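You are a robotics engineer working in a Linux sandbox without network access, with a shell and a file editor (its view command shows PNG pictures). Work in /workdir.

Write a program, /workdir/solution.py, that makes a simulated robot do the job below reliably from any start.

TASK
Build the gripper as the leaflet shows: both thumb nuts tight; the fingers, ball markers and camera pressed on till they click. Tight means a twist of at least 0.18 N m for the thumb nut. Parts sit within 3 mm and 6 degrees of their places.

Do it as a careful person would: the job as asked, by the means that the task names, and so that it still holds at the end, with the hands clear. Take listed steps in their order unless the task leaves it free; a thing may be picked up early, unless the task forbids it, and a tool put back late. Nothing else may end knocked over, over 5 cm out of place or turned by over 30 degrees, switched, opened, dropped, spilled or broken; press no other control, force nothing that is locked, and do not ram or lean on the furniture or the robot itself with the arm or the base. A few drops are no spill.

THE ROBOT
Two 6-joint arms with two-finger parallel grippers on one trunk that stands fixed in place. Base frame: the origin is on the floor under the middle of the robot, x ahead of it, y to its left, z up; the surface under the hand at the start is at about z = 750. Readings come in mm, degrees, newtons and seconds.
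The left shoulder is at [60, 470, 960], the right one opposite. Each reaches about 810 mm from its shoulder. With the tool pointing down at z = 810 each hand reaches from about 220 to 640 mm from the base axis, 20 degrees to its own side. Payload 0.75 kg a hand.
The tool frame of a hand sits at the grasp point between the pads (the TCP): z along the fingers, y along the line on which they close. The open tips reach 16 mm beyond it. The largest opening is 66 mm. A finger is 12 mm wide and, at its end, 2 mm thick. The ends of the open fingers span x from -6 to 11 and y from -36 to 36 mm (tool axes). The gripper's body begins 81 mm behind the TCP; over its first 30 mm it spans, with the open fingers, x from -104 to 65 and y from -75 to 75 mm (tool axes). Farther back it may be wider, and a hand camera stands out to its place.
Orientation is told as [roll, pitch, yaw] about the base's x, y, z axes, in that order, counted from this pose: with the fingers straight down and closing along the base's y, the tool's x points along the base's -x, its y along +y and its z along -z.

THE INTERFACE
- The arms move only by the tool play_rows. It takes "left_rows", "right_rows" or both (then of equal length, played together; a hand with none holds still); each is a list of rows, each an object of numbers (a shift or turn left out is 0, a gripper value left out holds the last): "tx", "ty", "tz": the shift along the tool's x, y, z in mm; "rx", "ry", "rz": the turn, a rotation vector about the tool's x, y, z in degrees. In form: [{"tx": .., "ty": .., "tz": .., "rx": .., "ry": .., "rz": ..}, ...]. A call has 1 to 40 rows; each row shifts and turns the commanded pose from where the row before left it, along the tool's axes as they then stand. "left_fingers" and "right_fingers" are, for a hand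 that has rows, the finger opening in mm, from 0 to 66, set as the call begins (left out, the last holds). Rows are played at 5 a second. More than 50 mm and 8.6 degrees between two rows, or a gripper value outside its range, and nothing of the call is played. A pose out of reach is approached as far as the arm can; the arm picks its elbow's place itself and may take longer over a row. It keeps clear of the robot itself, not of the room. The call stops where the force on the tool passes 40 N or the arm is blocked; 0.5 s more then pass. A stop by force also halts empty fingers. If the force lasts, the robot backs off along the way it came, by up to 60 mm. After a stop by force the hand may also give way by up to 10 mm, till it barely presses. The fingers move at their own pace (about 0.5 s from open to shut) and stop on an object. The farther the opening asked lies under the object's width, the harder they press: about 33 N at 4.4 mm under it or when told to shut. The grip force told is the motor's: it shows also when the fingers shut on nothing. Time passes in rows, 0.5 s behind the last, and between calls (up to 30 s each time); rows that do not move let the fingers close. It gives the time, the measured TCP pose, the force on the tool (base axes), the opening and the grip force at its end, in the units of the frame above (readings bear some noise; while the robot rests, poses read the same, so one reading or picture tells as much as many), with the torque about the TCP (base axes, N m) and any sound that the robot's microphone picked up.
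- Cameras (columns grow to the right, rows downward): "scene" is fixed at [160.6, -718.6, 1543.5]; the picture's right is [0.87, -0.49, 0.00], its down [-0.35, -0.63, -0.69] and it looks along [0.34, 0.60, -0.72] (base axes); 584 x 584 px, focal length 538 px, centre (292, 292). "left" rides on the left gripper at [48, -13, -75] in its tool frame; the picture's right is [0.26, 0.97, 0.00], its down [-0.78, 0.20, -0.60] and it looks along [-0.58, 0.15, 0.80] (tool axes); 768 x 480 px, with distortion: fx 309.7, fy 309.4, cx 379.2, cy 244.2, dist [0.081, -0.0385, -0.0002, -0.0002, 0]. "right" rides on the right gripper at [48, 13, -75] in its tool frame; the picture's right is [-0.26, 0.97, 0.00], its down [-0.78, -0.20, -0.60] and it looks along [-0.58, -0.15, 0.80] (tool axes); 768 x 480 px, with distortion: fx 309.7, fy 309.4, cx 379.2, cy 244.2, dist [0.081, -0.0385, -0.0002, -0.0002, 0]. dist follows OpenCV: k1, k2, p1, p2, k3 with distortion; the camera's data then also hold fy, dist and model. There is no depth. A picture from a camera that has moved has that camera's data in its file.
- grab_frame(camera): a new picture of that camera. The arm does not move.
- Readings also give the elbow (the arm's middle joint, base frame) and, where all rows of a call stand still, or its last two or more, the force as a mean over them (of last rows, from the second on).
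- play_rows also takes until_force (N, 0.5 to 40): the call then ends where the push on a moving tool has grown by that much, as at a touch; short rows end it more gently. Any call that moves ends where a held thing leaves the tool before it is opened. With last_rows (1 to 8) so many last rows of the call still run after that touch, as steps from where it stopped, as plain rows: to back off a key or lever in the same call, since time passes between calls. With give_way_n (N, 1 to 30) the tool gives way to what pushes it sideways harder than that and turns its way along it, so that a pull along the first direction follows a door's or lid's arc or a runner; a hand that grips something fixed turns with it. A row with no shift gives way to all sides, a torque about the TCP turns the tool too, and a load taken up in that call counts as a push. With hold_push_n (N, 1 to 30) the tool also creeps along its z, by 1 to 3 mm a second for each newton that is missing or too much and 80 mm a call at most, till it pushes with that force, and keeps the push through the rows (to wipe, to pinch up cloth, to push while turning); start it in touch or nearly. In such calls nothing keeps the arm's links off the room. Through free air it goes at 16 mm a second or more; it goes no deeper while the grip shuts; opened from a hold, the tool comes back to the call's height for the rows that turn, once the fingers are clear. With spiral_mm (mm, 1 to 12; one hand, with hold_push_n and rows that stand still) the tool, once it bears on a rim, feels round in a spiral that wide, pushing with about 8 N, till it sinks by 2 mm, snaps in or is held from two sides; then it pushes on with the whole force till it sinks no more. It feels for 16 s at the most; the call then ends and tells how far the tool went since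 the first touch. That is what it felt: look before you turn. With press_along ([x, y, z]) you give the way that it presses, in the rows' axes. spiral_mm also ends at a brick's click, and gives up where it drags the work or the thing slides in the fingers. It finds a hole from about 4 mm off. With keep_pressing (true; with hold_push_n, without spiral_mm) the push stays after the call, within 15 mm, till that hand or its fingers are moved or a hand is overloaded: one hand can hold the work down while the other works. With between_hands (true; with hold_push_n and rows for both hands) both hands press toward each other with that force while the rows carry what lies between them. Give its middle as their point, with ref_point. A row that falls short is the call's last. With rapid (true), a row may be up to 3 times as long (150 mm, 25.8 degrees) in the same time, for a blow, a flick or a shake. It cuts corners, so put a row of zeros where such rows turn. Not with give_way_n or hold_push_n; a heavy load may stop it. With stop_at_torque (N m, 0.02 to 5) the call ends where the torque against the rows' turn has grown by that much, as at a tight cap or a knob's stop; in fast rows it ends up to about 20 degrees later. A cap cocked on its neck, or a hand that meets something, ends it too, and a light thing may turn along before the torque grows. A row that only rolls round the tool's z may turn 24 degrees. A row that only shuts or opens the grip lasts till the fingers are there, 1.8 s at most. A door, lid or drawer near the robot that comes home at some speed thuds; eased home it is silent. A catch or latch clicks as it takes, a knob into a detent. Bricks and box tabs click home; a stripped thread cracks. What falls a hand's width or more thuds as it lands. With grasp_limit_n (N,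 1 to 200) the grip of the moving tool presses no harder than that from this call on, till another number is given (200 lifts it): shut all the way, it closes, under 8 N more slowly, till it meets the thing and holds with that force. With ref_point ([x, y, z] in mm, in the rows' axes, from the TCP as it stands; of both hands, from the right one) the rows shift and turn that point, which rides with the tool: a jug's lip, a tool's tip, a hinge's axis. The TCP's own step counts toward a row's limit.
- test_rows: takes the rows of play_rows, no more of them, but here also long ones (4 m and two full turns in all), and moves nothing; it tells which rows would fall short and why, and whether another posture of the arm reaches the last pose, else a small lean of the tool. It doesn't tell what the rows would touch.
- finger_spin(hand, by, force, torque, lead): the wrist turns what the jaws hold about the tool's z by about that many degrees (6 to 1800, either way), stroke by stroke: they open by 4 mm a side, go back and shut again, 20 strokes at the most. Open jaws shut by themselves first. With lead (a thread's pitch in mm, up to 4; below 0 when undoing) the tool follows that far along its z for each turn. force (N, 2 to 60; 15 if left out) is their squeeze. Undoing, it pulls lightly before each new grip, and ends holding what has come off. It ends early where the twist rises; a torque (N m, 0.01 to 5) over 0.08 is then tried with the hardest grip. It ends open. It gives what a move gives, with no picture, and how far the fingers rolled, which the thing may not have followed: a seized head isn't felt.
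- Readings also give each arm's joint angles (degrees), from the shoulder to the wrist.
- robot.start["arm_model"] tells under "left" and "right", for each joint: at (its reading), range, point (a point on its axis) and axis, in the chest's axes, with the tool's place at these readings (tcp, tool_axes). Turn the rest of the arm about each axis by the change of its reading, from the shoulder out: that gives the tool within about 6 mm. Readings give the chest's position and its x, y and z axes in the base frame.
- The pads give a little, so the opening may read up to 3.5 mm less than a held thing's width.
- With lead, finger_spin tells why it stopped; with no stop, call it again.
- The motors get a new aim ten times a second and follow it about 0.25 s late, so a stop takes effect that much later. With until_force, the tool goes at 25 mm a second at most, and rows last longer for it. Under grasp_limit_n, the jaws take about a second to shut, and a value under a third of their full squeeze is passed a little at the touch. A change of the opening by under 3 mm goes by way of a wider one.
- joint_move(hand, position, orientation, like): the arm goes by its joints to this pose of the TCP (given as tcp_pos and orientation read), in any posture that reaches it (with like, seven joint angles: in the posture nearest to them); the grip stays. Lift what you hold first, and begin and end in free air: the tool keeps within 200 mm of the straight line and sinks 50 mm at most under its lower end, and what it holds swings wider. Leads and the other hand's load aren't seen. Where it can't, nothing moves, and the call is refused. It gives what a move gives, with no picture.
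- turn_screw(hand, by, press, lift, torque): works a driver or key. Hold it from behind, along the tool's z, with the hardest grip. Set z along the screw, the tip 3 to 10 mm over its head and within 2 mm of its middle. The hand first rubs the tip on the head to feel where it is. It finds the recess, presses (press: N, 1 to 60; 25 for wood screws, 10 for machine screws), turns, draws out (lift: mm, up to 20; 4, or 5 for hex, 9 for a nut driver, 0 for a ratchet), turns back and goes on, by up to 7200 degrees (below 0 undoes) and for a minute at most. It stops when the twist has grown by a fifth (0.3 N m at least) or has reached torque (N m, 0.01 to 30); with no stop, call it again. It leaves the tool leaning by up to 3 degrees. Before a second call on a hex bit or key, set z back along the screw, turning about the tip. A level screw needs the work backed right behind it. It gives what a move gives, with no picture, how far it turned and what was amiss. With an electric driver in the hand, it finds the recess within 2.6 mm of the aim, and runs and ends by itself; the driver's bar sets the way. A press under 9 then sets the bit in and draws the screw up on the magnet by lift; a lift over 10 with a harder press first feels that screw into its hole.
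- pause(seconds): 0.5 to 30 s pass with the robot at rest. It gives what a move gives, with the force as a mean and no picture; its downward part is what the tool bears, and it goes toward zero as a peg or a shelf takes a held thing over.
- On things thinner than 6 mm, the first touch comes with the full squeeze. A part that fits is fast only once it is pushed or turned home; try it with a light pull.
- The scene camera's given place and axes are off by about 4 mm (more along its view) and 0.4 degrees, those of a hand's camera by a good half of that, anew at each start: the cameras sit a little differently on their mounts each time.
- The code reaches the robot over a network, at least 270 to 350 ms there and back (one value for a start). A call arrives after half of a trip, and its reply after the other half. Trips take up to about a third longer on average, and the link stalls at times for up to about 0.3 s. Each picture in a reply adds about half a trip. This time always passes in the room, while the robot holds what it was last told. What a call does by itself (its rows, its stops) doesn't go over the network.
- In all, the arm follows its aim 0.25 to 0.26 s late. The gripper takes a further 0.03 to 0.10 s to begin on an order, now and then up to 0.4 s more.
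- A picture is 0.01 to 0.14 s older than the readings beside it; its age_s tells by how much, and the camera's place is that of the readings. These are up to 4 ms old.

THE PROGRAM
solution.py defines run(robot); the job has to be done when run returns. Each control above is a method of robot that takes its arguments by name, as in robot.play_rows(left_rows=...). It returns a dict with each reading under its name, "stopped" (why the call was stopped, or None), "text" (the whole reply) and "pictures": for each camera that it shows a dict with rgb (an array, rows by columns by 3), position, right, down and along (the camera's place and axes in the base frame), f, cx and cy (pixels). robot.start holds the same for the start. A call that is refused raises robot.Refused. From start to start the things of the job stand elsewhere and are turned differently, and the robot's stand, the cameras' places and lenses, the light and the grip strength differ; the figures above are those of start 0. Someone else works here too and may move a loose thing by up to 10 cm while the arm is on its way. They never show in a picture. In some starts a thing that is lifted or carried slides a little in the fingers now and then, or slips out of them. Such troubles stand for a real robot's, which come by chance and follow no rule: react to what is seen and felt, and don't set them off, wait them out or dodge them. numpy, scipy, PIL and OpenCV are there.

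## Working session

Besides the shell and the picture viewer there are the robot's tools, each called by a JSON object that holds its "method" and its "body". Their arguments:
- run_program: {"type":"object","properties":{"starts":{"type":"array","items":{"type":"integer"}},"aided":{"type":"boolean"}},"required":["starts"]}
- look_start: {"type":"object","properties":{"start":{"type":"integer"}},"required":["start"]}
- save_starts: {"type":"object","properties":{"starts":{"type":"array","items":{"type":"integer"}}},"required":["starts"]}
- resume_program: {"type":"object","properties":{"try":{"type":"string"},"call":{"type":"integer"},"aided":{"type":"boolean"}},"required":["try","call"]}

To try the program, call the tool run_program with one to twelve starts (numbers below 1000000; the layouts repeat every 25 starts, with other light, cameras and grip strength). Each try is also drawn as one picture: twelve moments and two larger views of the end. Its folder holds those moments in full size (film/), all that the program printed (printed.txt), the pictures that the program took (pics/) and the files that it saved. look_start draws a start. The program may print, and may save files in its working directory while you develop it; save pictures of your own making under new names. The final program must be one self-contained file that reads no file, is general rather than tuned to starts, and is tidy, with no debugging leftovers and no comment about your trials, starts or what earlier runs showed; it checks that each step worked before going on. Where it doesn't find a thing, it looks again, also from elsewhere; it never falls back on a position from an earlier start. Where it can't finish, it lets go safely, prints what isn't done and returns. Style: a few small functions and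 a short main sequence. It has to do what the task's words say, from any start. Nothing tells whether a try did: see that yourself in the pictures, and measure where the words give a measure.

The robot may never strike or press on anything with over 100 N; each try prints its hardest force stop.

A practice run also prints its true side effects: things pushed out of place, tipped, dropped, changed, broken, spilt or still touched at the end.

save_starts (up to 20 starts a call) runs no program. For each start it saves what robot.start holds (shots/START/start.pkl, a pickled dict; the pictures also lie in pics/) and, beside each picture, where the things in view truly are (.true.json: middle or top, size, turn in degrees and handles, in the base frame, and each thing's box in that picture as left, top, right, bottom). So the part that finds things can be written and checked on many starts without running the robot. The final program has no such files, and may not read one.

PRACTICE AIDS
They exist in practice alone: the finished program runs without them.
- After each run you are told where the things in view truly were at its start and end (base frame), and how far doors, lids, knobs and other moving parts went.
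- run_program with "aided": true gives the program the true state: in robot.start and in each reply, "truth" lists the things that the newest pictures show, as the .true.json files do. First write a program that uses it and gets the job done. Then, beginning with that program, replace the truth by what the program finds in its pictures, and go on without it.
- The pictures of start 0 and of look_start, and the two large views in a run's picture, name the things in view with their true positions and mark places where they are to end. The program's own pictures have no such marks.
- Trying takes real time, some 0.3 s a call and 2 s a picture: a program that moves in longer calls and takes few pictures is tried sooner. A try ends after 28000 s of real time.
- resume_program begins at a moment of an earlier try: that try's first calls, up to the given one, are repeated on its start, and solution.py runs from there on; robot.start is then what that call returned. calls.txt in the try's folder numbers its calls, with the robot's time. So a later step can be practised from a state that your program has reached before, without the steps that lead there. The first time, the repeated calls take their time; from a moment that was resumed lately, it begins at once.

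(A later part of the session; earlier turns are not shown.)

```bash
cd /workdir; cat src/d_see.py src/e_find.py
```

```text
# ---------------------------------------------------------------- seeing

# For each paint: the mix of the (logarithmic) colour channels that is higher on it than around it.
PAINT_MIX = np.array([[0, 0, 0], [-0.6, -0.6, -0.6], [0, 0, 0], [0.6, 0.6, -1.2], [1.3, -0.3, -1], [1.6, -0.8, -0.8],
                      [-1.3, 0, 1.3], [-1.4, 2.4, -1]], np.float32)


class Shot:
    """A hand camera's picture without its distortion, and the camera's pose."""

    def __init__(self, picture, pose, white=None):
        self.pose, self.cues = pose, {}
        self.focal = np.array([picture["f"], picture.get("fy", picture["f"])])
        self.centre = np.array([picture["cx"], picture["cy"]], float)
        matrix = np.array([[self.focal[0], 0, self.centre[0]], [0, self.focal[1], self.centre[1]], [0, 0, 1]])
        size = picture["rgb"].shape[1::-1]
        maps = cv2.initUndistortRectifyMap(matrix, np.array(picture.get("dist", [0] * 5), float), None, matrix, size, cv2.CV_32FC1)
        self.rgb = cv2.remap(picture["rgb"].astype(np.float32), *maps, cv2.INTER_CUBIC, borderMode=cv2.BORDER_REPLICATE).clip(0, 255)
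        self.smooth = cv2.GaussianBlur(self.rgb, (0, 0), 0.6)
        self.free = (maps[0] > 3) & (maps[0] < size[0] - 4) & (maps[1] > 3) & (maps[1] < size[1] - 4)
        self.free[:3] = self.free[-3:] = self.free[:, :3] = self.free[:, -3:] = False
        grey = self.smooth.mean(2)
        self.grain = max(0.5, 1.5 * float(np.median(np.abs(np.diff(grey[::4], axis=1)))))
        self.white = np.median(self.smooth[grey >= np.percentile(grey, 65)], axis=0) if white is None else white

    def pixels(self, points):
        """Pixels of points given in the camera's axes."""
        return points[..., :2] / np.maximum(points[..., 2:], 1.0) * self.focal + self.centre

    def sees(self, pixels):
        column = pixels[..., 0].round().clip(0, self.free.shape[1] - 1).astype(int)
        row = pixels[..., 1].round().clip(0, self.free.shape[0] - 1).astype(int)
        return self.free[row, column]

    def cover(self, points, margin):
        """Mark the outline of these points (camera's axes) as hidden."""
        mask = np.zeros(self.free.shape, np.uint8)
        hull = cv2.convexHull(self.pixels(points[points[:, 2] > 4]).round().astype(np.int32))
        cv2.fillConvexPoly(mask, hull, 1)
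        cv2.polylines(mask, [hull], True, 1, 2 * margin)
        self.free &= mask == 0


def outline(shot, shape, pose, others=(), every=1, whole=False):
    """The edge points of a shape that the shot should show: points, pixels, outward normals, paints, weights."""
    local = inv(shot.pose) @ pose
    eye = inv(local)[:3, 3]
    edges = shape.edges[::every]
    point, tangent, face_a, face_b = edges[:, :3], edges[:, 3:6], edges[:, 6:9], edges[:, 9:12]
    radius, paint, weight, kind = edges[:, 12:].T
    ray = point - eye
    ray /= np.linalg.norm(ray, axis=1, keepdims=True)
    across = np.cross(tangent, ray)
    length = np.linalg.norm(across, axis=1)
    across /= length[:, None] + 1e-9
    facing_a, facing_b = -(face_a * ray).sum(1), -(face_b * ray).sum(1)
    outward = np.where((kind == RIM)[:, None], face_b, face_a + face_b)
    across[(across * outward).sum(1) < 0] *= -1
    crease = (np.minimum(facing_a, facing_b) > 0.06) & (kind == CORNER)
    point = point + radius[:, None] * np.where(crease[:, None], outward / np.sqrt(2), across)
    shown = np.where(kind == RIM, facing_a > 0.1, (np.maximum(facing_a, facing_b) > 0) | (kind == ROUND)) & (length > 0.15)
    seen = apply(local, point)
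    pixels = shot.pixels(seen)
    keep = np.flatnonzero(shown & (seen[:, 2] > 15) & (whole | shot.sees(pixels)))
    if len(keep):
        keep = keep[~shape.hides(point[keep], eye)]
    for other, other_pose in others:
        if len(keep):
            to_other = inv(other_pose) @ pose
            keep = keep[~other.hides(apply(to_other, point[keep]), apply(to_other, eye))]
    normal = (across[keep] @ local[:3, :3].T)[:, :2]
    normal /= np.linalg.norm(normal, axis=1, keepdims=True) + 1e-9
    weight = weight * length * np.where(crease, 0.35, 1.0)
    paint = np.where(crease | (kind == RIM) & (facing_b > 0), 0, paint).astype(int)
    return point[keep], pixels[keep], normal, paint[keep], weight[keep]


def edge_peaks(shot, pixels, normal, paint, span):
    """Along each normal: the offsets of the picture's edges, and how well each suits the paint (0 to 1)."""
    steps = np.arange(-span - 3, span + 4, dtype=np.float32)
    profile = 0
    for aside in (-1.0, 0.0, 1.0):
        grid = (pixels + aside * normal[:, ::-1] * (1, -1))[:, None] + steps[:, None] * normal[:, None]
        profile = profile + cv2.remap(shot.smooth, grid.astype(np.float32), None, cv2.INTER_CUBIC, borderMode=cv2.BORDER_REPLICATE) / 3
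    slope = np.sqrt(((profile[:, 2:] - profile[:, :-2]) ** 2).mean(2)) / 2
    before, here, after = slope[:, 1:-3], slope[:, 2:-2], slope[:, 3:-1]
    offset = steps[3:-3] + 0.5 * (after - before) / np.maximum(2 * here - before - after, 1e-6)
    rise = np.maximum(here - 0.8 * np.minimum(slope[:, :-4], slope[:, 4:]), 0)
    fit = ((here >= before) & (here > after)) * rise ** 2 / (rise ** 2 + (1.2 * shot.grain + 0.012 * profile[:, 3:-3].mean(2)) ** 2)
    mix = PAINT_MIX[paint]
    tone = np.einsum("nsk,nk->ns", np.log(profile.clip(0) + 12), mix)
    suits = ((tone[:, 1:-5] - tone[:, 5:-1]) / 0.3).clip(0.03, 1)
    return offset.clip(-span - 1, span + 1), fit * np.where(mix.any(1)[:, None], suits, 1) * (1 + here / 60) / 1.3


def pixel_rates(shot, pose, points, normal):
    """How far edge points move along their normals for each mm and degree that the pose moves (own axes)."""
    local = inv(shot.pose) @ pose
    seen = apply(local, points)
    pull = normal * shot.focal / seen[:, 2:]
    pull = np.c_[pull, -(pull * seen[:, :2]).sum(1) / seen[:, 2]] @ local[:3, :3]
    return np.c_[pull, np.radians(np.cross(points, pull))]


def belief(pose, *spreads, axes=None):
    """A prior: the pose, and its stiffness from six spreads (mm, degrees) along its own or the given axes."""
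    rotation = np.eye(3) if axes is None else pose[:3, :3].T @ axes[:3, :3]
    both = np.kron(np.eye(2), rotation)
    return pose, both @ np.diag(1 / np.square(spreads)) @ both.T


def refine(shot, members, pose, prior, others=(), spans=(7, 4, 2)):
    """Fit a rigid group of (shape, pose in the group) to the shot's edges. Gives pose, match (0 to 1) and stiffness."""
    match, stiffness = 0.0, prior[1]
    for span in spans:
        parts = []
        for shape, place in members:
            hiding = [(s, pose @ p) for s, p in members if p is not place] + list(others)
            points, *rest = outline(shot, shape, pose @ place, hiding)
            parts.append((apply(place, points), *rest))
        points, pixels, normal, paint, weight = map(np.concatenate, zip(*parts))
        if len(points) < 8:
            return pose, 0.0, prior[1]
        offset, fit = edge_peaks(shot, pixels, normal, paint, span)
        rates = pixel_rates(shot, pose, points, normal)
        off_prior, step = twist(inv(prior[0]) @ pose), np.zeros(6)
        for width in np.geomspace(0.6 * span, max(0.8, 0.25 * span), 5):
            near = fit * np.exp(-0.5 * ((offset - (rates @ step)[:, None]) / width) ** 2)
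            total = near.sum(1)
            trust = weight * total / (total + 0.15) / (1.5 + 0.5 * width ** 2)
            stiffness = rates.T @ (rates * trust[:, None]) + prior[1]
            step = np.linalg.solve(stiffness, rates.T @ (trust * (near * offset).sum(1) / (total + 1e-9)) - prior[1] @ off_prior)
        pose = pose @ untwist(step)
        hit = (fit * np.exp(-0.5 * (offset - (rates @ step)[:, None]) ** 2)).max(1).clip(0, 1)
        match = float(hit @ weight / (weight.sum() + 3))
    return pose, match, stiffness




def best_fit(shot, members, prior, others=(), tries=1, spans=(7, 4, 2), starts=()):
    """The best of several fits that begin at the prior's pose, at the given ones and at random ones around it."""
    steps = np.random.default_rng(0).multivariate_normal(np.zeros(6), np.linalg.inv(prior[1]), tries - 1)
    fits = [refine(shot, members, pose, prior, others, spans) for pose in [prior[0], *starts, *(prior[0] @ untwist(step) for step in steps)]]
    return max(fits, key=lambda fit: fit[1] - 0.002 * surprise(fit[0], prior))


def surprise(pose, prior):
    off = twist(inv(prior[0]) @ pose)
    return off @ prior[1] @ off

# ---------------------------------------------------------------- finding


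class Cues:
    """A shot, made smaller: how much each pixel looks like each paint, and like an edge of each of eight directions."""

    MARGIN = 120

    def __init__(self, shot, scale):
        image = cv2.resize(shot.smooth, None, fx=scale, fy=scale, interpolation=cv2.INTER_AREA)
        free = cv2.resize(shot.free.astype(np.float32), None, fx=scale, fy=scale, interpolation=cv2.INTER_AREA) > 0.9
        self.scale = scale
        self.paints = self.padded(paint_maps(image / shot.white) * free)
        ways = edge_maps(image, shot.grain * scale) * free
        self.edges = self.padded(ways - 0.5 * np.roll(ways, 4, axis=0))
        self.busy = self.padded(np.minimum(*(np.array([cv2.blur(way, (11, 11)) for way in half]) for half in (ways[:4], ways[4:]))).max(0)[None])[0]

    def padded(self, maps):
        return np.pad(maps.astype(np.float32), ((0, 0), (self.MARGIN,) * 2, (self.MARGIN,) * 2))

    def cells(self, pixels, reach=0):
        """Rows and columns of the maps for pixels of the shot."""
        cells = ((pixels[..., ::-1] + 0.5) * self.scale - 0.5).round().astype(int) + self.MARGIN
        return cells.clip(reach, np.array(self.busy.shape) - reach - 1)


def cues_of(shot, scale):
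    if scale not in shot.cues:
        shot.cues[scale] = Cues(shot, scale)
    return shot.cues[scale]


def paint_maps(image):
    hue, purity, light = np.moveaxis(cv2.cvtColor(image.astype(np.float32), cv2.COLOR_RGB2HSV), 2, 0)
    grey = np.interp(purity * np.minimum(light / 0.3, 1), (0.22, 0.38), (1, 0))

    def tint(middle, width, least):
        return np.interp(np.abs(wrap(hue - middle)), (width, width + 7), (1, 0)) * np.interp(purity, (least - 0.12, least), (0, 1))

    return np.array([grey, grey * np.interp(light, (0.3, 0.45), (1, 0)), grey * np.interp(light, (0.4, 0.6), (0, 1)),
                     tint(48, 11, 0.35), tint(23, 8, 0.45), tint(358, 11, 0.42), tint(220, 14, 0.5), tint(135, 35, 0.28)])


def edge_maps(image, grain):
    along, down = (cv2.Sobel(image, cv2.CV_32F, *order) / 8 for order in ((1, 0), (0, 1)))
    xx, yy, xy = (along * along).mean(2), (down * down).mean(2), (along * down).mean(2)
    energy, angle = np.hypot(xx - yy, 2 * xy), 0.5 * np.arctan2(2 * xy, xx - yy)
    strength = energy / (energy + (1.2 * grain + 0.018 * image.mean(2)) ** 2)
    return np.array([cv2.dilate(strength * np.cos(angle - k * math.pi / 8) ** 8, np.ones((3, 3))) for k in range(8)])


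def seen_spots(shot, shape, pose, others=()):
    """The pixels and paints of the spots of a shape that face the camera."""
    local = inv(shot.pose) @ pose
    eye = inv(local)[:3, 3]
    rays = eye - shape.spots[:, :3]
    spots = shape.spots[(rays * shape.spots[:, 3:6]).sum(1) > 0.2 * np.linalg.norm(rays, axis=1)]
    for other, other_pose in [(shape, pose), *others]:
        if len(spots):
            to_other = inv(other_pose) @ pose
            spots = spots[~other.hides(apply(to_other, spots[:, :3]), apply(to_other, eye))]
    return shot.pixels(apply(local, spots[:, :3])), spots[:, 6].astype(int)


def colour_match(shot, shape, pose, others=()):
    pixels, paint = seen_spots(shot, shape, pose, others)
    shown = shot.sees(pixels)
    if shown.sum() < 3:
        return 0.5
    cues = cues_of(shot, 1.0)
    rows, columns = cues.cells(pixels[shown]).T
    return float(cues.paints[paint[shown], rows, columns].mean())


def slide_template(shot, cues, shape, pose, reach):
    """Move the shape's look across the picture, up to `reach` cells each way. Gives the best score and its shift in pixels."""
    _, pixels, normal, _, weight = outline(shot, shape, pose, every=len(shape.edges) // 130 + 1, whole=True)
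    spots, paint = seen_spots(shot, shape, pose)
    every = len(spots) // 14 + 1
    way = (np.arctan2(normal[:, 1], normal[:, 0]) * 8 / np.pi).round().astype(int) % 8
    score = 0
    for maps, layer, where, share in ((cues.edges, way, pixels, 0.6 * weight / (weight.sum() + 1e-9)),
                                      (cues.paints, paint[::every], spots[::every], np.full(len(paint[::every]), 0.4 / max(1, len(paint[::every]))))):
        rows, columns = (cues.cells(where, reach) - reach).T
        windows = np.lib.stride_tricks.sliding_window_view(maps, (2 * reach + 1,) * 2, axis=(1, 2))
        score = score + np.tensordot(share.astype(np.float32), windows[layer, rows, columns], 1)
    row, column = np.unravel_index(score.argmax(), score.shape)
    return float(score[row, column]), np.array([column - reach, row - reach]) / cues.scale


def scan(shot, kind, spots, rests):
    """Rough poses for a kind of part near these spots of the table: (score, pose), best first."""
    shape, size, spacing, found = kind.shape, kind.shape.size, kind.spacing, []
    for spot in spots:
        seen = apply(inv(shot.pose), spot + (0, 0, min(shape.middle[2], 25)))
        pixel, zoom = shot.pixels(seen), shot.focal[0] / max(seen[2], 40)
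        if seen[2] < 40 or not shot.sees(pixel + zoom * spacing / 2 * np.array([[0, 0], [1, 0], [-1, 0], [0, 1], [0, -1]])).any():
            continue
        cues = cues_of(shot, min(1.0, 2.0 ** round(math.log2(kind.detail / (size * zoom)))))
        reach = min(int(0.62 * spacing * zoom * cues.scale) + 2, 50)
        wide = reach + int(0.3 * size * zoom * cues.scale)
        row, column = cues.cells(pixel, wide)
        around = np.s_[row - wide:row + wide + 1, column - wide:column + wide + 1]
        if cues.busy[around].max() < 0.15 or cv2.blur(cues.paints[PAINTS.index(kind.paint)][around], (3, 3)).max() < 0.5:
            continue
        for rest in rests:
            upright = abs(rest[2, 2]) > 0.99
            span = 360 if not upright else 360 / kind.turns if kind.turns else 1
            for yaw in np.arange(0, span, 10 if size < 100 else 6):
                pose = shift(*spot) @ turn(z=yaw) @ rest
                score, offset = slide_template(shot, cues, shape, pose, reach)
                found.append((score, moved_in_picture(shot, pose, apply(pose, shape.middle), offset)))
    return sorted(found, key=lambda item: -item[0])


def moved_in_picture(shot, pose, point, offset):
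    """The pose, shifted level so that its point moves by this offset in the picture."""
    pixel = shot.pixels(apply(inv(shot.pose), point)) + offset
    ray = shot.pose[:3, :3] @ np.r_[(pixel - shot.centre) / shot.focal, 1]
    return shift(*(shot.pose[:3, 3] + ray * (point[2] - shot.pose[2, 3]) / min(ray[2], -0.05) - point)) @ pose


def rest_poses(kind, fallen):
    """The ways that a part can lie, with its middle over the origin."""
    shape, rests = kind.shape, []
    for way in [np.eye(4)] + [turn(*angles) for angles in kind.falls] * fallen:
        corners = apply(way, corners_of(shape))
        rests.append(shift(*-apply(way, shape.middle)[:2], -corners[:, 2].min()) @ way)
    return rests


def corners_of(shape):
    """Points on the outside of a shape's blocks: their corners, or eight round each end."""
    points = []
    for *block, is_round in shape.blocks:
        ring = [(np.cos(a), np.sin(a)) for a in np.arange(8) * np.pi / 4] if is_round else itertools.product((-1, 1), repeat=2)
        points += [np.array(block[:3]) + np.array(block[3:]) * (x, y, z) for x, y in ring for z in (-1, 1)]
    return np.array(points)


class Thing:
    """A part as it was seen."""

    def __init__(self, kind, pose, score=0.0):
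        self.kind, self.shape, self.pose, self.score = kind, kind.shape, pose, score
        self.missed = []  # tool poses at which a grasp has failed

    @property
    def upright(self):
        return self.pose[2, 2] > 0.9

    @property
    def middle(self):
        return apply(self.pose, self.shape.middle)


def fit_thing(shot, kind, pose, others=()):
    """Fit a rough pose of a part that lies about."""
    loose = kind.wobble if pose[2, 2] > 0.99 else (3, 6)
    prior = belief(pose, 12, 12, loose[0], loose[1], loose[1], 10, axes=np.eye(4))
    pose, match, _ = refine(shot, [(kind.shape, np.eye(4))], pose, prior, others, spans=(9, 5, 3, 2))
    shown = len(outline(shot, kind.shape, pose)[0]) / (len(outline(shot, kind.shape, pose, whole=True)[0]) + 1e-9)
    colour = colour_match(shot, kind.shape, pose, others)
    return Thing(kind, pose, match * min(1, 0.35 + 0.8 * colour) * min(1, 0.4 + 0.8 * shown) - 0.003 * surprise(pose, prior))


def spots_near(middle, radius, spacing):
    steps = spacing * np.arange(-(radius // spacing) - 1, radius // spacing + 2)
    return [np.array([middle[0] + x, middle[1] + y, TABLE]) for x in steps for y in steps if math.hypot(x, y) < radius + spacing / 2]


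def detect(shot, kind, spots, fallen=False, count=4, others=()):
    """Things of this kind near these spots of the table, best first."""
    rough = []
    for score, pose in scan(shot, kind, [spot + (0, 0, kind.wobble[0]) for spot in spots], rest_poses(kind, fallen)):
        if score < 0.4 or len(rough) == 3 * count:
            break
        near = [other for other in rough if norm(apply(other, kind.shape.middle) - apply(pose, kind.shape.middle)) < 25]
        if len(near) < (3 if count > 2 else 6) and all(max(np.divide(gap_between(other, pose), (5, 15))) > 1 for other in near):
            rough.append(pose)
    return distinct([fit_thing(shot, kind, pose, others) for pose in rough])


def distinct(things):
    """The things, best first, without those that stand where a better one does."""
    kept = []
    for thing in sorted(things, key=lambda thing: -thing.score):
        if not any(overlap(thing, other) for other in kept):
            kept.append(thing)
    return kept


def overlap(a, b):
    def inside(one, other):
        return (np.abs(apply(inv(other.pose), one.middle) - other.shape.middle) < other.shape.high - other.shape.middle + 4).all()
    return inside(a, b) or inside(b, a)


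def find_leaflet(picture):
    """The leaflet, which leans back facing the robot, by the layout of its print."""
    shot, layout, found = Shot(picture, camera_pose(picture)), np.ones((60, 84), np.float32), []
    for left, right, low, high in LEAFLET_PRINT:
        layout[low // 5:high // 5, left // 5 + 42:right // 5 + 42] = 0
    layout, grey = cv2.GaussianBlur(layout, (0, 0), 1), cv2.GaussianBlur((shot.rgb / shot.white).min(2).clip(0.45, 1), (0, 0), 1.2)
    across, up = np.meshgrid(np.arange(-548, 550, 5), np.arange(2, 300, 5))
    for x, yaw in itertools.product(range(540, 840, 8), range(-105, -74, 2)):
        plane = shift(x, 0, TABLE) @ turn(z=yaw) @ turn(x=63)
        pixels = shot.pixels(apply(inv(shot.pose) @ plane, np.dstack([across, up, 0 * up])))
        scores = cv2.matchTemplate(cv2.remap(grey, pixels.astype(np.float32), None, cv2.INTER_LINEAR), layout, cv2.TM_CCOEFF_NORMED)
        found.append(Thing(LEAFLET, plane @ shift(5 * scores.argmax() - 340), float(scores.max())))
    return max(found, key=lambda thing: thing.score)
```

```bash
cd /workdir; cat src/f_arm.py src/g_hand.py
```

```text
# ---------------------------------------------------------------- the arms

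SIDES = {"left": 1, "right": -1}
UPPER_ARM, FOREARM, HAND = np.array([59.55, 0, 300]), 300.0, 199.75
REACH = 595.0
LIMITS = np.array([[-170, -100, 14, -125, 10, -166], [170, 66, 172, 125, 121, 166]])
SAG = np.array([0, -1.15, -0.55, 0, -0.05, 0])           # degrees from a resting joint to its command
FRICTION = np.array([0.2, 0.65, 0.5, 0.25, 0.22, 0.45])  # degrees by which a moving joint trails
STIFFNESS = np.array([150, 160, 160, 20, 20, 10])        # N m a radian


def shoulder(side):
    return np.array([60, 470 * SIDES[side], 960.0])


def links(side, q):
    """The frames of the six joints and of the tool."""
    spin = -SIDES[side]
    steps = (shift(*shoulder(side)) @ turn(z=spin * q[0]), turn(y=q[1]), shift(*UPPER_ARM) @ turn(y=q[2]),
             shift(z=FOREARM) @ turn(z=spin * q[3]), turn(y=q[4]), turn(z=spin * q[5]), shift(z=HAND))
    return list(itertools.accumulate(steps, np.matmul))


def tool_at(side, q):
    return links(side, q)[-1]


def wrist_of(side, tool):
    return tool[:3, 3] - HAND * tool[:3, 2] - shoulder(side)


def joints_for(side, tool):
    wrist, upper, spin = wrist_of(side, tool), norm(UPPER_ARM), -SIDES[side]
    span = np.clip(norm(wrist), 60, upper + FOREARM - 0.01)
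    kink = heading(UPPER_ARM[[2, 0]])
    swing = heading(wrist)
    lean = heading((wrist[2], norm(wrist[:2]))) - kink - acos((upper ** 2 + span ** 2 - FOREARM ** 2) / (2 * upper * span))
    bend = 180 + kink - acos((upper ** 2 + FOREARM ** 2 - span ** 2) / (2 * upper * FOREARM))
    rest = (turn(z=swing) @ turn(y=lean + bend)).T @ tool
    return np.array([spin * swing, lean, bend, spin * heading(rest[:, 2]), acos(rest[2, 2]), spin * heading((-rest[2, 0], rest[2, 1]))])


def strain(side, tool):
    """How awkward a pose is for the arm: 0 is easy, infinite is out of reach."""
    span = norm(wrist_of(side, tool))
    if span > REACH:
        return np.inf
    q = joints_for(side, tool)
    if (q < LIMITS[0]).any() or (q > LIMITS[1]).any():
        return np.inf
    return (max(0, span - 560) / 25) ** 2 + (max(0, abs(q[5]) - 140) / 20) ** 2 + (max(0, 30 - q[4]) / 15) ** 2 + (q[3] / 90) ** 2


def give(side, q, point, force):
    """By how many degrees the commands must lie beyond the joints for the hand to push with this force at this point."""
    frames = links(side, q)
    axes = [frame[:3, 1] if k in (1, 2, 4) else -SIDES[side] * frame[:3, 2] for k, frame in enumerate(frames[:6])]
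    torque = [np.cross(point - frame[:3, 3], force) @ axis / 1000 for frame, axis in zip(frames, axes)]
    return np.degrees(torque / STIFFNESS)


def read_pose(reply, side):
    pose = shift(*reply[side + "_tcp_pos"])
    pose[:3, :3] = Rotation.from_euler("xyz", reply[side + "_orientation"], degrees=True).as_matrix()
    return pose @ DOWN


def camera_pose(picture):
    pose = shift(*picture["position"])
    pose[:3, :3] = Rotation.from_matrix(np.array([picture["right"], picture["down"], picture["along"]]).T).as_matrix()
    return pose


class Arm:
    """One arm. `errors` holds the offsets of its six joint readings and of its camera's mount."""

    def __init__(self, robot, side, errors):
        self.robot, self.side, self.errors = robot, side, errors
        self.mount = inv(read_pose(robot.start, side)) @ camera_pose(robot.start["pictures"][side])
        self.load, self.white, self.heard = None, None, ""
        self.bias, self.sense = None, None  # what the last exact stop needed, and which way the joints went
        self.note(robot.start)
        self.command, self.astray = self.raw, True

    def note(self, reply):
        self.raw = joints_for(self.side, read_pose(reply, self.side))
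        self.gap = reply[self.side + "_finger_gap"]
        self.reply = reply
        self.heard += " ".join(line for line in reply["text"].splitlines() if "click" in line)

    @property
    def q(self):
        return self.raw + self.errors[:6]

    @property
    def pose(self):
        return tool_at(self.side, self.q)

    def camera(self, change=np.zeros(12)):
        return tool_at(self.side, self.q + change[:6]) @ self.mount @ untwist(self.errors[6:] + change[6:])

    def play(self, commands, fingers=None, **options):
        """Send joint commands as rows. False if the robot stopped on the way."""
        rows, last = [], tool_at(self.side, self.command)
        for q in commands:
            goal = tool_at(self.side, q)
            count = int(max(np.divide(gap_between(last, goal), (49, 8.4)))) + 1
            for pose in [blend(last, goal, (k + 1) / count) for k in range(count)]:
                rows.append(dict(zip(("tx", "ty", "tz", "rx", "ry", "rz"), twist(inv(last) @ pose).round(4).tolist())))
                last = pose
        if fingers is not None:
            options[self.side + "_fingers"] = float(np.clip(fingers, 0, 66))
        for first in range(0, len(rows), 40):
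            self.note(self.robot.play_rows(**{self.side + "_rows": rows[first:first + 40]}, **options))
            if self.reply["stopped"] or "short" in self.reply["text"]:
                self.command, self.astray = self.raw, True
                return False
        self.command = commands[-1]
        return True

    def jump(self, q):
        """Go by the joints, in free air. This also makes the command known again."""
        command = q - self.errors[:6] + SAG
        goal = tool_at(self.side, command)
        angles = Rotation.from_matrix((goal @ DOWN)[:3, :3]).as_euler("xyz", degrees=True)
        self.note(self.robot.joint_move(hand=self.side, position=goal[:3, 3].tolist(), orientation=angles.tolist(),
                                        like=np.insert(command, 2, 0).tolist()))
        self.astray = bool(self.reply["stopped"])
        self.command = self.raw if self.astray else command

    def follow(self, path, fingers=None, extra=0.0, **options):
        """Go through these joint angles, with commands that lead each joint by its friction."""
        lead, here, commands = np.clip(self.command - self.raw, SAG - 1.6 * FRICTION, SAG + 1.6 * FRICTION), self.q, []
        for q in path:
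            lead = np.clip(lead + 2.5 * (q - here), np.minimum(lead, SAG - FRICTION), np.maximum(lead, SAG + FRICTION))
            commands.append(q - self.errors[:6] + lead + extra)
            here = q
        return self.play(commands, fingers, **options)

    def line(self, goal, step=20.0, start=None):
        """Joint angles along a straight line of the tool."""
        start = self.pose if start is None else start
        count = int(max(np.divide(gap_between(start, goal), (step, 6)))) + 1
        return [joints_for(self.side, blend(start, goal, (k + 1) / count)) for k in range(count)]

    def slide(self, goal, step=20.0, **options):
        return self.follow(self.line(goal, step), **options)

    def set_fingers(self, opening, **options):
        self.play([self.command] * 3, opening, **options)

# ---------------------------------------------------------------- the hand's own shape

# Sections of one finger: z, x from, x to, and its inner and outer side (from the gripping face).
FINGER_SECTIONS = np.array([[16, -5, 8.5, 0, 2.5], [0, -8, 12, 0, 7], [-20, -16, 17, 2, 14], [-40, -25, 23, 4, 21],
                            [-55, -30, 30, 5, 25], [-81, -25, 25, 0, 25]])
FINGER_OUTLINE = np.array([[-2, 0, 16.5], [8, 0, 16.5], [8, 2.5, 16.5], [-28, 9, -53], [-28, 25, -53], [19, 5, -39],
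                           [23, 20, -45], [24, 7, -56], [26, 25, -57], [0, 8, -68], [15, 25, -70]])
PAD = np.array([1.5, 0, 8])  # the middle of a grip, from the TCP
APPROACH = 65.0              # how far back along its fingers the hand waits before a grip


@functools.lru_cache(256)
def hand_balls(opening):
    """Balls (x, y, z, radius) that cover the hand, in the tool's axes."""
    balls = []
    for z in (16, 12, 8, 4, 0, -6, -12, -18, -25, -32, -40, -48, -56, -66, -76):
        low, high, inner, outer = (np.interp(-z, -FINGER_SECTIONS[:, 0], column) for column in FINGER_SECTIONS.T[1:])
        middle, half = (low + high) / 2, (high - low) / 2
        across = [(middle + part * half, inner) for part in (-1, -0.5, 0, 0.5, 1)] + [(middle + part * half, outer) for part in (-0.7, 0, 0.7)]
        balls += [(x, k * (opening / 2 + y), z, 0) for x, y in across for k in (-1, 1)]
    balls += [(x, y, -97, 16) for x in (-12, 12) for y in np.linspace(-61, 61, 9)]
    balls += [(54, y, -78, 14) for y in (-13, 13)] + [(35, 0, -90, 12)]
    balls += [(x, y, z, 22) for x, z in ((-83, -120), (-80, -140), (-50, -145)) for y in (-8, 8)]
    balls += [(0, 0, z, 42) for z in (-135, -170, -205)]
    return np.array(balls, float)


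def take_shot(arm):
    """A new picture of the arm's camera, with the fingers marked as hiding what is behind them."""
    picture = arm.robot.grab_frame(camera=arm.side)["pictures"][arm.side]
    shot = Shot(picture, arm.camera(), arm.white)
    arm.white = shot.white
    for k in (-1, 1):
        shot.cover(apply(inv(shot.pose) @ arm.pose, (FINGER_OUTLINE + (0, arm.gap / 2, 0)) * (1, k, 1)), 5)
    return shot


def view_pose(arm, target, distance, ray=(0, 0, -1), fits=lambda tool: True):
    """A tool pose from which the camera sees the target along (about) this ray, clear of the fingers."""
    sight = arm.mount[:3, :3] @ (0, -0.33, 1)
    outward, options = heading(target - shoulder(arm.side)), []
    for swing, tilt, roll in itertools.product((0, -40, 40), range(-10, 65, 10), range(-150, 151, 30)):
        tool = turn(z=outward + swing) @ turn(y=-tilt) @ DOWN @ turn(z=roll)
        way = tool[:3, :3] @ sight / norm(sight)
        tool[:3, 3] = target - distance * way - tool[:3, :3] @ arm.mount[:3, 3]
        cost = strain(arm.side, tool) + (acos(way @ ray / norm(ray)) / 12) ** 2
        if cost < np.inf:
            options.append((cost + np.abs(joints_for(arm.side, tool) - arm.q)[3:].sum() / 150, tool))
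    return next((tool for _, tool in sorted(options, key=lambda option: option[0]) if fits(tool)), None)


class Gauge:
    """A Kalman filter for the errors of both arms' readings and for the pose of the base, fed by pictures of the base."""

    ARM_SPREAD = [0.7, 0.7, 0.7, 2.5, 2.5, 2.5, 2.2, 2.2, 2.2, 0.3, 0.3, 0.3]
    NOISE = np.diag(np.square([0.5, 0.5, 0.5, 0.2, 0.2, 0.12]))

    def __init__(self):
        self.errors = np.zeros(24)
        self.spread = np.diag(np.square(self.ARM_SPREAD * 2 + [40, 40, 2, 0.1, 0.1, 10]))
        self.base = None

    def share(self, side):
        return slice(0, 12) if side == "left" else slice(12, 24)

    def loosen(self, distance, angle):
        self.spread[24:, 24:] += np.diag(np.square([distance, distance, 0, 0, 0, angle]))

    def rates(self, arm):
        """How the base's apparent pose changes with each unknown."""
        rates, seen = np.zeros((6, 30)), inv(self.base) @ arm.camera()
        changes = [twist(seen @ inv(arm.camera(step)) @ self.base) / 0.01 for step in 0.01 * np.eye(12)]
        rates[:, self.share(arm.side)], rates[:, 24:] = np.array(changes).T, np.eye(6)
        return rates

    def prior(self, arm):
        rates = self.rates(arm)
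        return self.base, np.linalg.inv(rates @ self.spread @ rates.T + self.NOISE)

    def learn(self, arm, pose, stiffness):
        """Take in a fit that was made with `prior`. Gives the fitted pose as the corrected camera sees it."""
        weight, seen = self.prior(arm)[1], inv(arm.camera()) @ pose
        gain = self.spread @ self.rates(arm).T @ weight
        change = gain @ twist(inv(self.base) @ pose)
        self.spread -= gain @ (np.linalg.inv(weight) - np.linalg.inv(stiffness)) @ gain.T
        self.spread[:24, :24] += np.diag(np.square(0.015 * np.array(self.ARM_SPREAD * 2)))
        self.errors += change[:24]
        self.base = self.base @ untwist(change[24:])
        return arm.camera() @ seen
```

```bash
cd /workdir; cat src/h_plan.py src/i_bench.py
```

```text
# ---------------------------------------------------------------- planning


def clearance(balls, things):
    """The least gap between balls (x, y, z, radius) and things."""
    least = 40.0
    for thing in things:
        shape, local = thing.shape, apply(inv(thing.pose), balls[:, :3])
        near = (np.abs(local - shape.middle) - (shape.high - shape.middle)).max(1) - balls[:, 3] < least
        if near.any():
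            off, is_round = np.abs(local[near, None] - shape.blocks[:, :3]), shape.blocks[:, 6] > 0
            off[:, is_round, 0] = np.hypot(off[:, is_round, 0], off[:, is_round, 1])
            out = off - shape.blocks[:, 3:6]
            out[:, is_round, 1] = -100
            gaps = np.linalg.norm(out.clip(0), axis=2) + out.max(2).clip(None, 0)
            least = min(least, (gaps.min(1) - balls[near, 3]).min())
    return least


def placed(pose, balls):
    return np.c_[apply(pose, balls[:, :3]), balls[:, 3]]


def balls_of(thing):
    edges = thing.shape.edges[::len(thing.shape.edges) // 80 + 1]
    return placed(thing.pose, np.r_[edges[:, [0, 1, 2, 12]], np.pad(corners_of(thing.shape), ((0, 0), (0, 1)))])


def arm_balls(arm):
    return hand_balls(66) if arm.load is None else np.r_[hand_balls(round(arm.gap)), balls_of(arm.load)]


def lowest(balls):
    return (balls[:, 2] - balls[:, 3]).min()


def crowding(gap, wanted):
    return np.inf if gap < 0 else 6 * max(0, 1 - gap / wanted) ** 2


def tilt_of(tool):
    return acos(-tool[2, 2])


def alike(kind):
    """The turns after which a part looks the same."""
    count = kind.turns or 24
    return [turn(z=360 * k / count) for k in range(count)]


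def cheapest(options, more):
    """The least (cost, option), where `more` gives each option's further cost, which is slow to reckon."""
    best = np.inf, None
    for cost, option in sorted(options, key=lambda item: item[0]):
        if cost >= best[0]:
            break
        best = min(best, (cost + more(option), option), key=lambda item: item[0])
    return best


class Grasp:
    """A way to hold a part: `tool` is the tool's pose in the part's axes."""

    def __init__(self, point, way, width, pitch, back, cost):
        self.tool = shift(*point) @ turn(z=way - 90) @ DOWN @ turn(y=pitch) @ shift(*-PAD) @ shift(z=-back)
        self.width, self.pitch, self.cost = width, pitch, cost + 0.4 * back
        self.opening, self.release = min(66, width + 20), min(66, width + 8)


@functools.cache
def grasps_of(kind):
    grasps = []
    for (rank, (point, way, width)), half, pitch, back in itertools.product(
            enumerate(kind.grips), (0, 180) if kind.turns == 1 else (0,), range(-150, 151, 10), (0, 2.5, 5, 7)):
        grasp = Grasp(point, way + half, width, pitch, back, 0.5 * rank)
        tips = apply(grasp.tool, [(1.5, side * (width / 2 - 1.5), 14.7) for side in (-1, 1)])
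        if kind.shape.inside(tips).all() and clearance(placed(grasp.tool, hand_balls(width)), [Thing(kind, np.eye(4))]) > -1:
            grasps.append(grasp)
    return grasps


def room_cost(side, tool, opening, things, floor):
    """The cost of the things and the table that crowd the hand at this pose and on its way there."""
    balls = hand_balls(opening) + np.outer(16 - hand_balls(opening)[:, 2], (0, 0, 0, 0.05))
    cost = crowding(lowest(placed(tool, balls)) - floor, 2.5) + strain(side, tool @ shift(z=-APPROACH)) / 3
    if cost == np.inf:
        return cost
    return cost + crowding(min(clearance(placed(tool @ shift(z=-back), balls), things) for back in (0, 20, 45)), 9)


def pick_pose(side, thing, grasp, things):
    """The cheapest (cost, tool pose) to take a thing with this grasp. Closing jaws may turn the thing a little into line."""
    kind, options = thing.kind, []
    slants = [(0, 0)] if not kind.turns and thing.upright else itertools.product(kind.yields[0], kind.yields[1])
    for (yaw, roll), same in itertools.product(slants, alike(kind)):
        tool = thing.pose @ same @ grasp.tool
        if tool[2, 2] < -0.2:
            pad, across = apply(tool, PAD), np.cross(tool[:3, 1], (0, 0, 1))
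            tool = shift(*pad) @ turn(z=yaw) @ turn(*roll * across) @ shift(*-pad) @ tool
            cost = (yaw / 10) ** 2 + (roll / 5) ** 2 + (tilt_of(tool) / 35) ** 2 + (tool[2, 1] / 0.25) ** 2
            options.append((cost + strain(side, tool) + 8 * sum(max(np.divide(gap_between(tool, old), (12, 20))) < 1 for old in thing.missed), tool))
    floor = max(TABLE, min(lowest(balls_of(thing)), TABLE + 4))
    return cheapest(options, lambda tool: room_cost(side, tool, grasp.opening, things, floor)
                    + crowding(clearance(placed(tool, hand_balls(grasp.opening)), [thing]), 2.5))


def put_pose(side, grasp, poses, things, lean):
    """The cheapest (cost, pose) of these (cost, pose) for a held part. `lean` is the hand's tilt that costs one."""
    options = [(cost + strain(side, pose @ grasp.tool) + (grasp.pitch / lean) ** 2, pose) for cost, pose in poses]
    return cheapest(options, lambda pose: room_cost(side, pose @ grasp.tool, grasp.release, things, TABLE))


class Carry:
    """A plan to take a thing and to put it down at `goal`."""

    def __init__(self, side, thing, grasp):
        self.side, self.thing, self.grasp = side, thing, grasp
        self.cost, self.tool, self.goal = np.inf, None, None


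def plan_carry(thing, goals, things, lean, most=90, through=()):
    """The cheapest way for either arm to bring a thing to one of the goals, a list of (cost, pose)."""
    def rest_of(plan):
        cost, plan.tool = pick_pose(plan.side, thing, plan.grasp, things)
        if cost < np.inf:
            more, plan.goal = put_pose(plan.side, plan.grasp, goals, things, lean)
            cost += more - (plan.grasp.pitch / lean) ** 2 + max((strain(plan.side, pose @ plan.grasp.tool) for pose in through), default=0)
        return cost

    sides = [side for side in SIDES if norm(thing.middle - shoulder(side)) < 830]
    cost, plan = cheapest([(grasp.cost + (grasp.pitch / lean) ** 2, Carry(side, thing, grasp))
                           for side in sides for grasp in grasps_of(thing.kind) if abs(grasp.pitch) <= most], rest_of)
    if plan:
        plan.cost = cost
    return plan


def base_costs(places, points):
    """For places of the base (x, y, yaw), the cost of coming near these points or the table's edge."""
    x, y, yaw = np.moveaxis(places.astype(np.float32)[..., None], -2, 0)
    cos, sin, right, ahead = np.cos(np.radians(yaw)), np.sin(np.radians(yaw)), points[:, 0] - x, points[:, 1] - y
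    gap = np.maximum(np.abs(cos * right + sin * ahead) - BASE.shape.high[0], np.abs(cos * ahead - sin * right) - BASE.shape.high[1]).min(-1)
    near_edge = (x - np.abs(cos) * BASE.shape.high[0] - np.abs(sin) * BASE.shape.high[1])[..., 0]
    return ((30 - gap).clip(0) / 8) ** 2 + ((195 - near_edge).clip(0) / 12) ** 2


def work_cost(places):
    """How hard it is for both arms to work from above on the base at these places (x, y, yaw)."""
    along = 75 * np.stack([np.cos(np.radians(places[..., 2])), np.sin(np.radians(places[..., 2]))], -1)
    spans = [np.linalg.norm(places[..., :2] + k * along - shoulder(side)[:2], axis=-1) for side, k in (("left", 0), ("right", 1), ("right", -1))]
    return sum(((span - 545).clip(0) / 12) ** 2 for span in spans)


def plan_slide(base, things, seed):
    """Poses along which the base can slide between the parts to a good place for the work; none if it is in one."""
    points = np.concatenate([distant(balls_of(thing)[:, :2], 12) for thing in things if norm(thing.middle[:2] - (400, 20)) < 450]).astype(np.float32)
    random, start = np.random.default_rng(seed), np.r_[base[:2, 3], heading(base[:3, 0])]
    if work_cost(start) < 6:
        return []
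    best, spread = np.linspace(start, (285, -30, start[2] + wrap(70 - start[2], 180)), 4), np.array([[0, 0, 0], [70, 70, 45], [70, 70, 45], [15, 20, 20]])
    for scale in (1, 1, 0.7, 0.5, 0.3, 0.15):
        stops = best + scale * spread * random.normal(size=(500, 4, 3)) * random.random((500, 1, 1))
        places = np.concatenate([np.linspace(stops[:, k], stops[:, k + 1], 9) for k in range(3)])
        crowd = base_costs(places, points)
        length = np.linalg.norm(np.diff(stops, axis=1), axis=2).sum(1)
        best = stops[np.argmin(crowd.max(0) + crowd.mean(0) + crowd[-1] + work_cost(stops[:, 3]) + length / 100)]
    log("slide", best.ravel(), base_costs(np.concatenate([np.linspace(best[k], best[k + 1], 4) for k in range(3)]), points))  #LOG
    places = [np.linspace(a, b, int(max(norm((b - a)[:2]) / 9, abs(b - a)[2] / 3)) + 2)[1:] for a, b in zip(best, best[1:])]
    return [shift(x, y, base[2, 3]) @ turn(z=yaw) for x, y, yaw in np.concatenate(places)]


def raised(side, tool, height):
    """The pose that much higher, drawn in where the arm would not reach it."""
    tool = shift(z=max(0, height)) @ tool
    wrist = wrist_of(side, tool)
    spare = math.sqrt(max(0, REACH ** 2 - wrist[2] ** 2)) / norm(wrist[:2])
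    return shift(*wrist[:2] * min(0, spare - 1)) @ tool if height > 0 else tool


def route(arm, goal, things):
    """Joint angles that lead up, over the things and down to the goal."""
    balls, start, routes = arm_balls(arm), arm.pose, []
    near = norm((goal - start)[:2, 3]) < 70 and gap_between(start, goal)[1] < 30
    for height in (0,) * near + (95, 130, 165, 210):
        up, over = (raised(arm.side, tool, TABLE + height - lowest(placed(tool, balls))) for tool in (start, goal))
        first, last = joints_for(arm.side, up), joints_for(arm.side, over)
        count = int(max(gap_between(up, over)[0] / 28, np.abs(last - first).max() / 5.5)) + 2
        middle = [first + (last - first) * (1 - math.cos(math.pi * (k + 1) / count)) / 2 for k in range(count)]
        swept = [placed(tool_at(arm.side, q), balls) for q in middle]
        gap = min(min(clearance(points, things), lowest(points) - TABLE - height + 40) for points in swept)
        routes.append((gap, arm.line(up, 25) + middle + arm.line(goal, 16, over)))
        if gap > (22 if height else 4):
            break
    return max(routes, key=lambda item: item[0])[1]

# ---------------------------------------------------------------- the bench


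class Trouble(Exception):
    """A step did not work."""


class Bench:
    """What the program knows of the table: the base, the parts built onto it and those that lie about."""

    def __init__(self, robot):
        self.robot, self.gauge = robot, Gauge()
        self.arms = {side: Arm(robot, side, self.gauge.errors[self.gauge.share(side)]) for side in SIDES}
        self.leaflet, self.loose, self.built = find_leaflet(robot.start["pictures"]["scene"]), [], {}
        self.lost_at = None  # where the part in work was last known to be

    def assembly(self):
        base = self.gauge.base
        return [] if base is None else [Thing(BASE, base)] + [Thing(step.kind, base @ place) for step, place in self.built.items()]

    def things(self, without=None):
        """All that the hand must keep clear of."""
        fixed = [] if without is not None and without.kind is BASE else self.assembly()
        return [self.leaflet, *fixed, *(thing for thing in self.loose if thing is not without and thing.score > 0.55)]

    def members(self):
        return [(BASE.shape, np.eye(4))] + [(step.kind.shape, place) for step, place in self.built.items()]


def park_pose(side):
    return shift(250, SIDES[side] * 560, 1080) @ DOWN


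def go(bench, arm, goal, opening=None):
    """Bring the tool to a pose in free air, with the other arm out of the way."""
    for other in bench.arms.values():
        if other is not arm and gap_between(other.pose, park_pose(other.side))[0] > 40:
            travel(bench, other, park_pose(other.side))
    travel(bench, arm, goal, opening)


def travel(bench, arm, goal, opening=None):
    for _ in range(3):
        if arm.astray:
            arm.jump(joints_for(arm.side, raised(arm.side, arm.pose, 8)))
        if arm.follow(route(arm, goal, bench.things(arm.load)), opening) and gap_between(arm.pose, goal)[0] < 25:
            return
        log("travel stopped", arm.reply["text"][:300], twist(inv(goal) @ arm.pose))  #LOG
        arm.astray = True
        if arm.load is not None and arm.gap < 2:
            break
    raise Trouble(f"the {arm.side} arm was stopped on its way")


def look(bench, arm, target, distance, ray=(0, 0, -1)):
    """A shot of the target from about this distance and direction, or None if the arm can't get there."""
    def fits(tool):
        balls = placed(tool, arm_balls(arm))
        return lowest(balls) > TABLE + (85 if distance > 190 else 70) and clearance(balls, bench.things()) > 30

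    tool = view_pose(arm, np.array(target, float), distance, ray, fits)
    if tool is not None:
        go(bench, arm, tool, 66 if arm.load is None else None)
        return take_shot(arm)


def nearer_arm(bench, point):
    return bench.arms["left" if point[1] > 0 else "right"]


def slanted(azimuth, slope):
    """A ray that looks down and, by this slope, toward this azimuth."""
    return apply(turn(z=azimuth), (slope, 0, -1))


def held(arm):
    """The arm's load, as something that hides what is behind it."""
    return [] if arm.load is None else [(arm.load.shape, arm.pose @ arm.load.pose)]


def measure_base(bench, arm, shot, slack=(1.2, 0.6)):
    """Fit the assembly in a shot and learn from it. Gives the base's pose as this camera sees it, or None."""
    gauge, members, spread = bench.gauge, bench.members(), bench.gauge.spread.copy()
    for more, tries, spans in ((slack, 1, (8, 4, 2)), (slack, 4, (12, 6, 3, 2)), ((8, 4), 14, (16, 9, 4, 2))):
        gauge.loosen(*more)
        prior = gauge.prior(arm)
        pose, match, stiffness = best_fit(shot, members, prior, held(arm), tries, spans)
        log("  base", arm.side, round(match, 2), twist(inv(gauge.base) @ pose), round(surprise(pose, prior), 1))  #LOG
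        keep(shot, "base", [(s, pose @ p) for s, p in members] + held(arm))  #LOG
        if match > (0.62 if tries == 1 else 0.52) and surprise(pose, prior) < 40:
            return gauge.learn(arm, pose, stiffness)
    gauge.spread = spread


def find_base(bench):
    """Look over the middle of the table till the base is seen."""
    last = (450, 20) if bench.gauge.base is None else bench.gauge.base[:2, 3]
    for offset, side in itertools.product([(0, 0), (40, 130), (40, -130), (-100, 0), (0, 280), (0, -280)], SIDES):
        arm, middle = bench.arms[side], np.add(last, offset)
        shot = look(bench, arm, (*middle, TABLE), 330, slanted(heading(np.subtract(middle, shoulder(side)[:2])), 0.35))
        for thing in detect(shot, BASE, spots_near(middle, 170, BASE.spacing), count=2)[:2] if shot else []:
            log("base?", round(thing.score, 2), twist(thing.pose))  #LOG
            if thing.score > 0.3 and confirm_base(bench, arm, thing.pose):
                return
    raise Trouble("the base was not found")


def confirm_base(bench, arm, pose):
    """Take a closer look at what may be the base."""
    gauge = bench.gauge
    before, spread = gauge.base, gauge.spread.copy()
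    flat = shift(*pose[:2, 3], TABLE if before is None else before[2, 3]) @ turn(z=heading(pose[:3, 0]))
    gauge.base = flat
    shot = look(bench, arm, apply(flat, (0, 0, 25)), 260, slanted(heading(flat[:3, 3] - shoulder(arm.side)), 0.5))
    for gauge.base in (flat, flat @ turn(z=180)) if shot else ():
        gauge.loosen(12, 4)
        if settle_base(bench, arm, shot):
            return True
    gauge.base, gauge.spread = before, spread
    return False


def settle_base(bench, arm, shot):
    """Like measure_base, for a shot in which the base may lie far from where it is expected."""
    gauge = bench.gauge
    pose, match, _ = best_fit(shot, bench.members(), belief(gauge.base, 14, 14, 7, 2.5, 2.5, 4), tries=25, spans=(14, 8, 4, 2))
    pose, match, stiffness = refine(shot, bench.members(), pose, gauge.prior(arm), spans=(3, 2))
    log("  settle", arm.side, round(match, 2), twist(inv(gauge.base) @ pose))  #LOG
    keep(shot, "settle", [(s, pose @ p) for s, p in bench.members()])  #LOG
    if match > 0.6:
        gauge.learn(arm, pose, stiffness)
    return match > 0.6


def calibrate(bench, arm):
    """Learn an arm's errors from views of the base from all sides."""
    good = 0
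    for azimuth in (0, 75, 150, 210, 285, 20, 110, 250, 330, 180):
        middle = apply(bench.gauge.base, (0, 0, 20))
        shot = look(bench, arm, middle, 230 if good else 280, slanted(heading(middle - shoulder(arm.side)) + azimuth, 0.7))
        if shot:
            seen = good > 1 and measure_base(bench, arm, shot, (0.1, 0.05)) is not None
            good += seen or settle_base(bench, arm, shot)
        if good == 6:
            return True
    return False


def table_cells(bench):
    """Points all over the part of the table that the arms can reach."""
    cells = [np.array([x, y, TABLE]) for y in range(-675, 676, 45) for x in range(235, 830, 45)]
    return [cell for cell in cells if min(norm(cell - shoulder(side)) for side in SIDES) < 810
            and clearance(np.array([[*cell, 0]]), [bench.leaflet]) > 10]


def in_sight(bench, shot, cell, distance):
    points = cell + np.array([(-18, -18, 0), (18, -18, 0), (-18, 18, 0), (18, 18, 0), (0, 0, 45)])
    seen = apply(inv(shot.pose), points)
    return (norm(seen[0]) < distance and (seen[:, 2] > 0.55 * norm(seen[0])).all() and shot.sees(shot.pixels(seen)).all()
            and not any(hidden(shot, cell + (0, 0, 15), thing) for thing in bench.things() if thing.shape.size > 100))


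def hidden(shot, point, thing):
    to_own = inv(thing.pose)
    return thing.shape.hides(apply(to_own, [point]), apply(to_own, shot.pose[:3, 3]))[0]


def notice(bench, shot, kinds, cells, fallen):
    """Add the parts that a shot shows near these cells to the loose ones."""
    fixed = [bench.leaflet] + bench.assembly()
    for kind in kinds:
        spots = cells if kind.spacing < 60 else distant(cells, 60)
        for thing in detect(shot, kind, spots, fallen, count=5):
            core = np.array([[*thing.middle, 0]])
            if thing.score > 0.42 and clearance(core, fixed) > 3 and not any(hidden(shot, thing.middle, other) for other in fixed[:2]):
                bench.loose.append(thing)
    bench.loose = distinct(bench.loose)


def sweep(bench, kinds, cells, distance, fallen=False, swing=0):
    """Look at these cells of the table, first ones first, and notice parts. Pauses after each look."""
    under = [Thing(BASE, bench.gauge.base)]
    cells = [cell for cell in cells if clearance(np.array([[*cell + (0, 0, 5), 0]]), under) > 0]
    while cells:
        target = np.mean([cell for cell in cells if norm(cell - cells[0]) < 0.4 * distance], axis=0)
        arm = nearer_arm(bench, target)
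        shot = look(bench, arm, target, distance, slanted(heading(target - shoulder(arm.side)) + swing, 0.45))
        shown = [norm(cell - target) < 40 or cell is cells[0] or bool(shot) and in_sight(bench, shot, cell, 1.35 * distance) for cell in cells]
        if shot:
            notice(bench, shot, kinds, list(itertools.compress(cells, shown)), fallen)
            keep(shot, "sweep", [(t.shape, t.pose) for t in bench.loose])  #LOG
        log("sweep", arm.side, target, bool(shot), sum(shown), len(cells))  #LOG
        cells = [cell for cell, done in zip(cells, shown) if not done]
        yield


def survey(bench):
    """Find the base, learn the arms' errors and look for all parts."""
    for side, arm in bench.arms.items():
        arm.jump(joints_for(side, park_pose(side)))
    again = find_leaflet(bench.robot.grab_frame(camera="scene")["pictures"]["scene"])
    bench.leaflet = max(bench.leaflet, again, key=lambda thing: thing.score)
    find_base(bench)
    for arm in bench.arms.values():
        if not calibrate(bench, arm):
            find_base(bench)
            calibrate(bench, arm)
        log("errors", arm.errors, twist(bench.gauge.base))  #LOG
    for _ in sweep(bench, PARTS, table_cells(bench), 300):
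        pass
```

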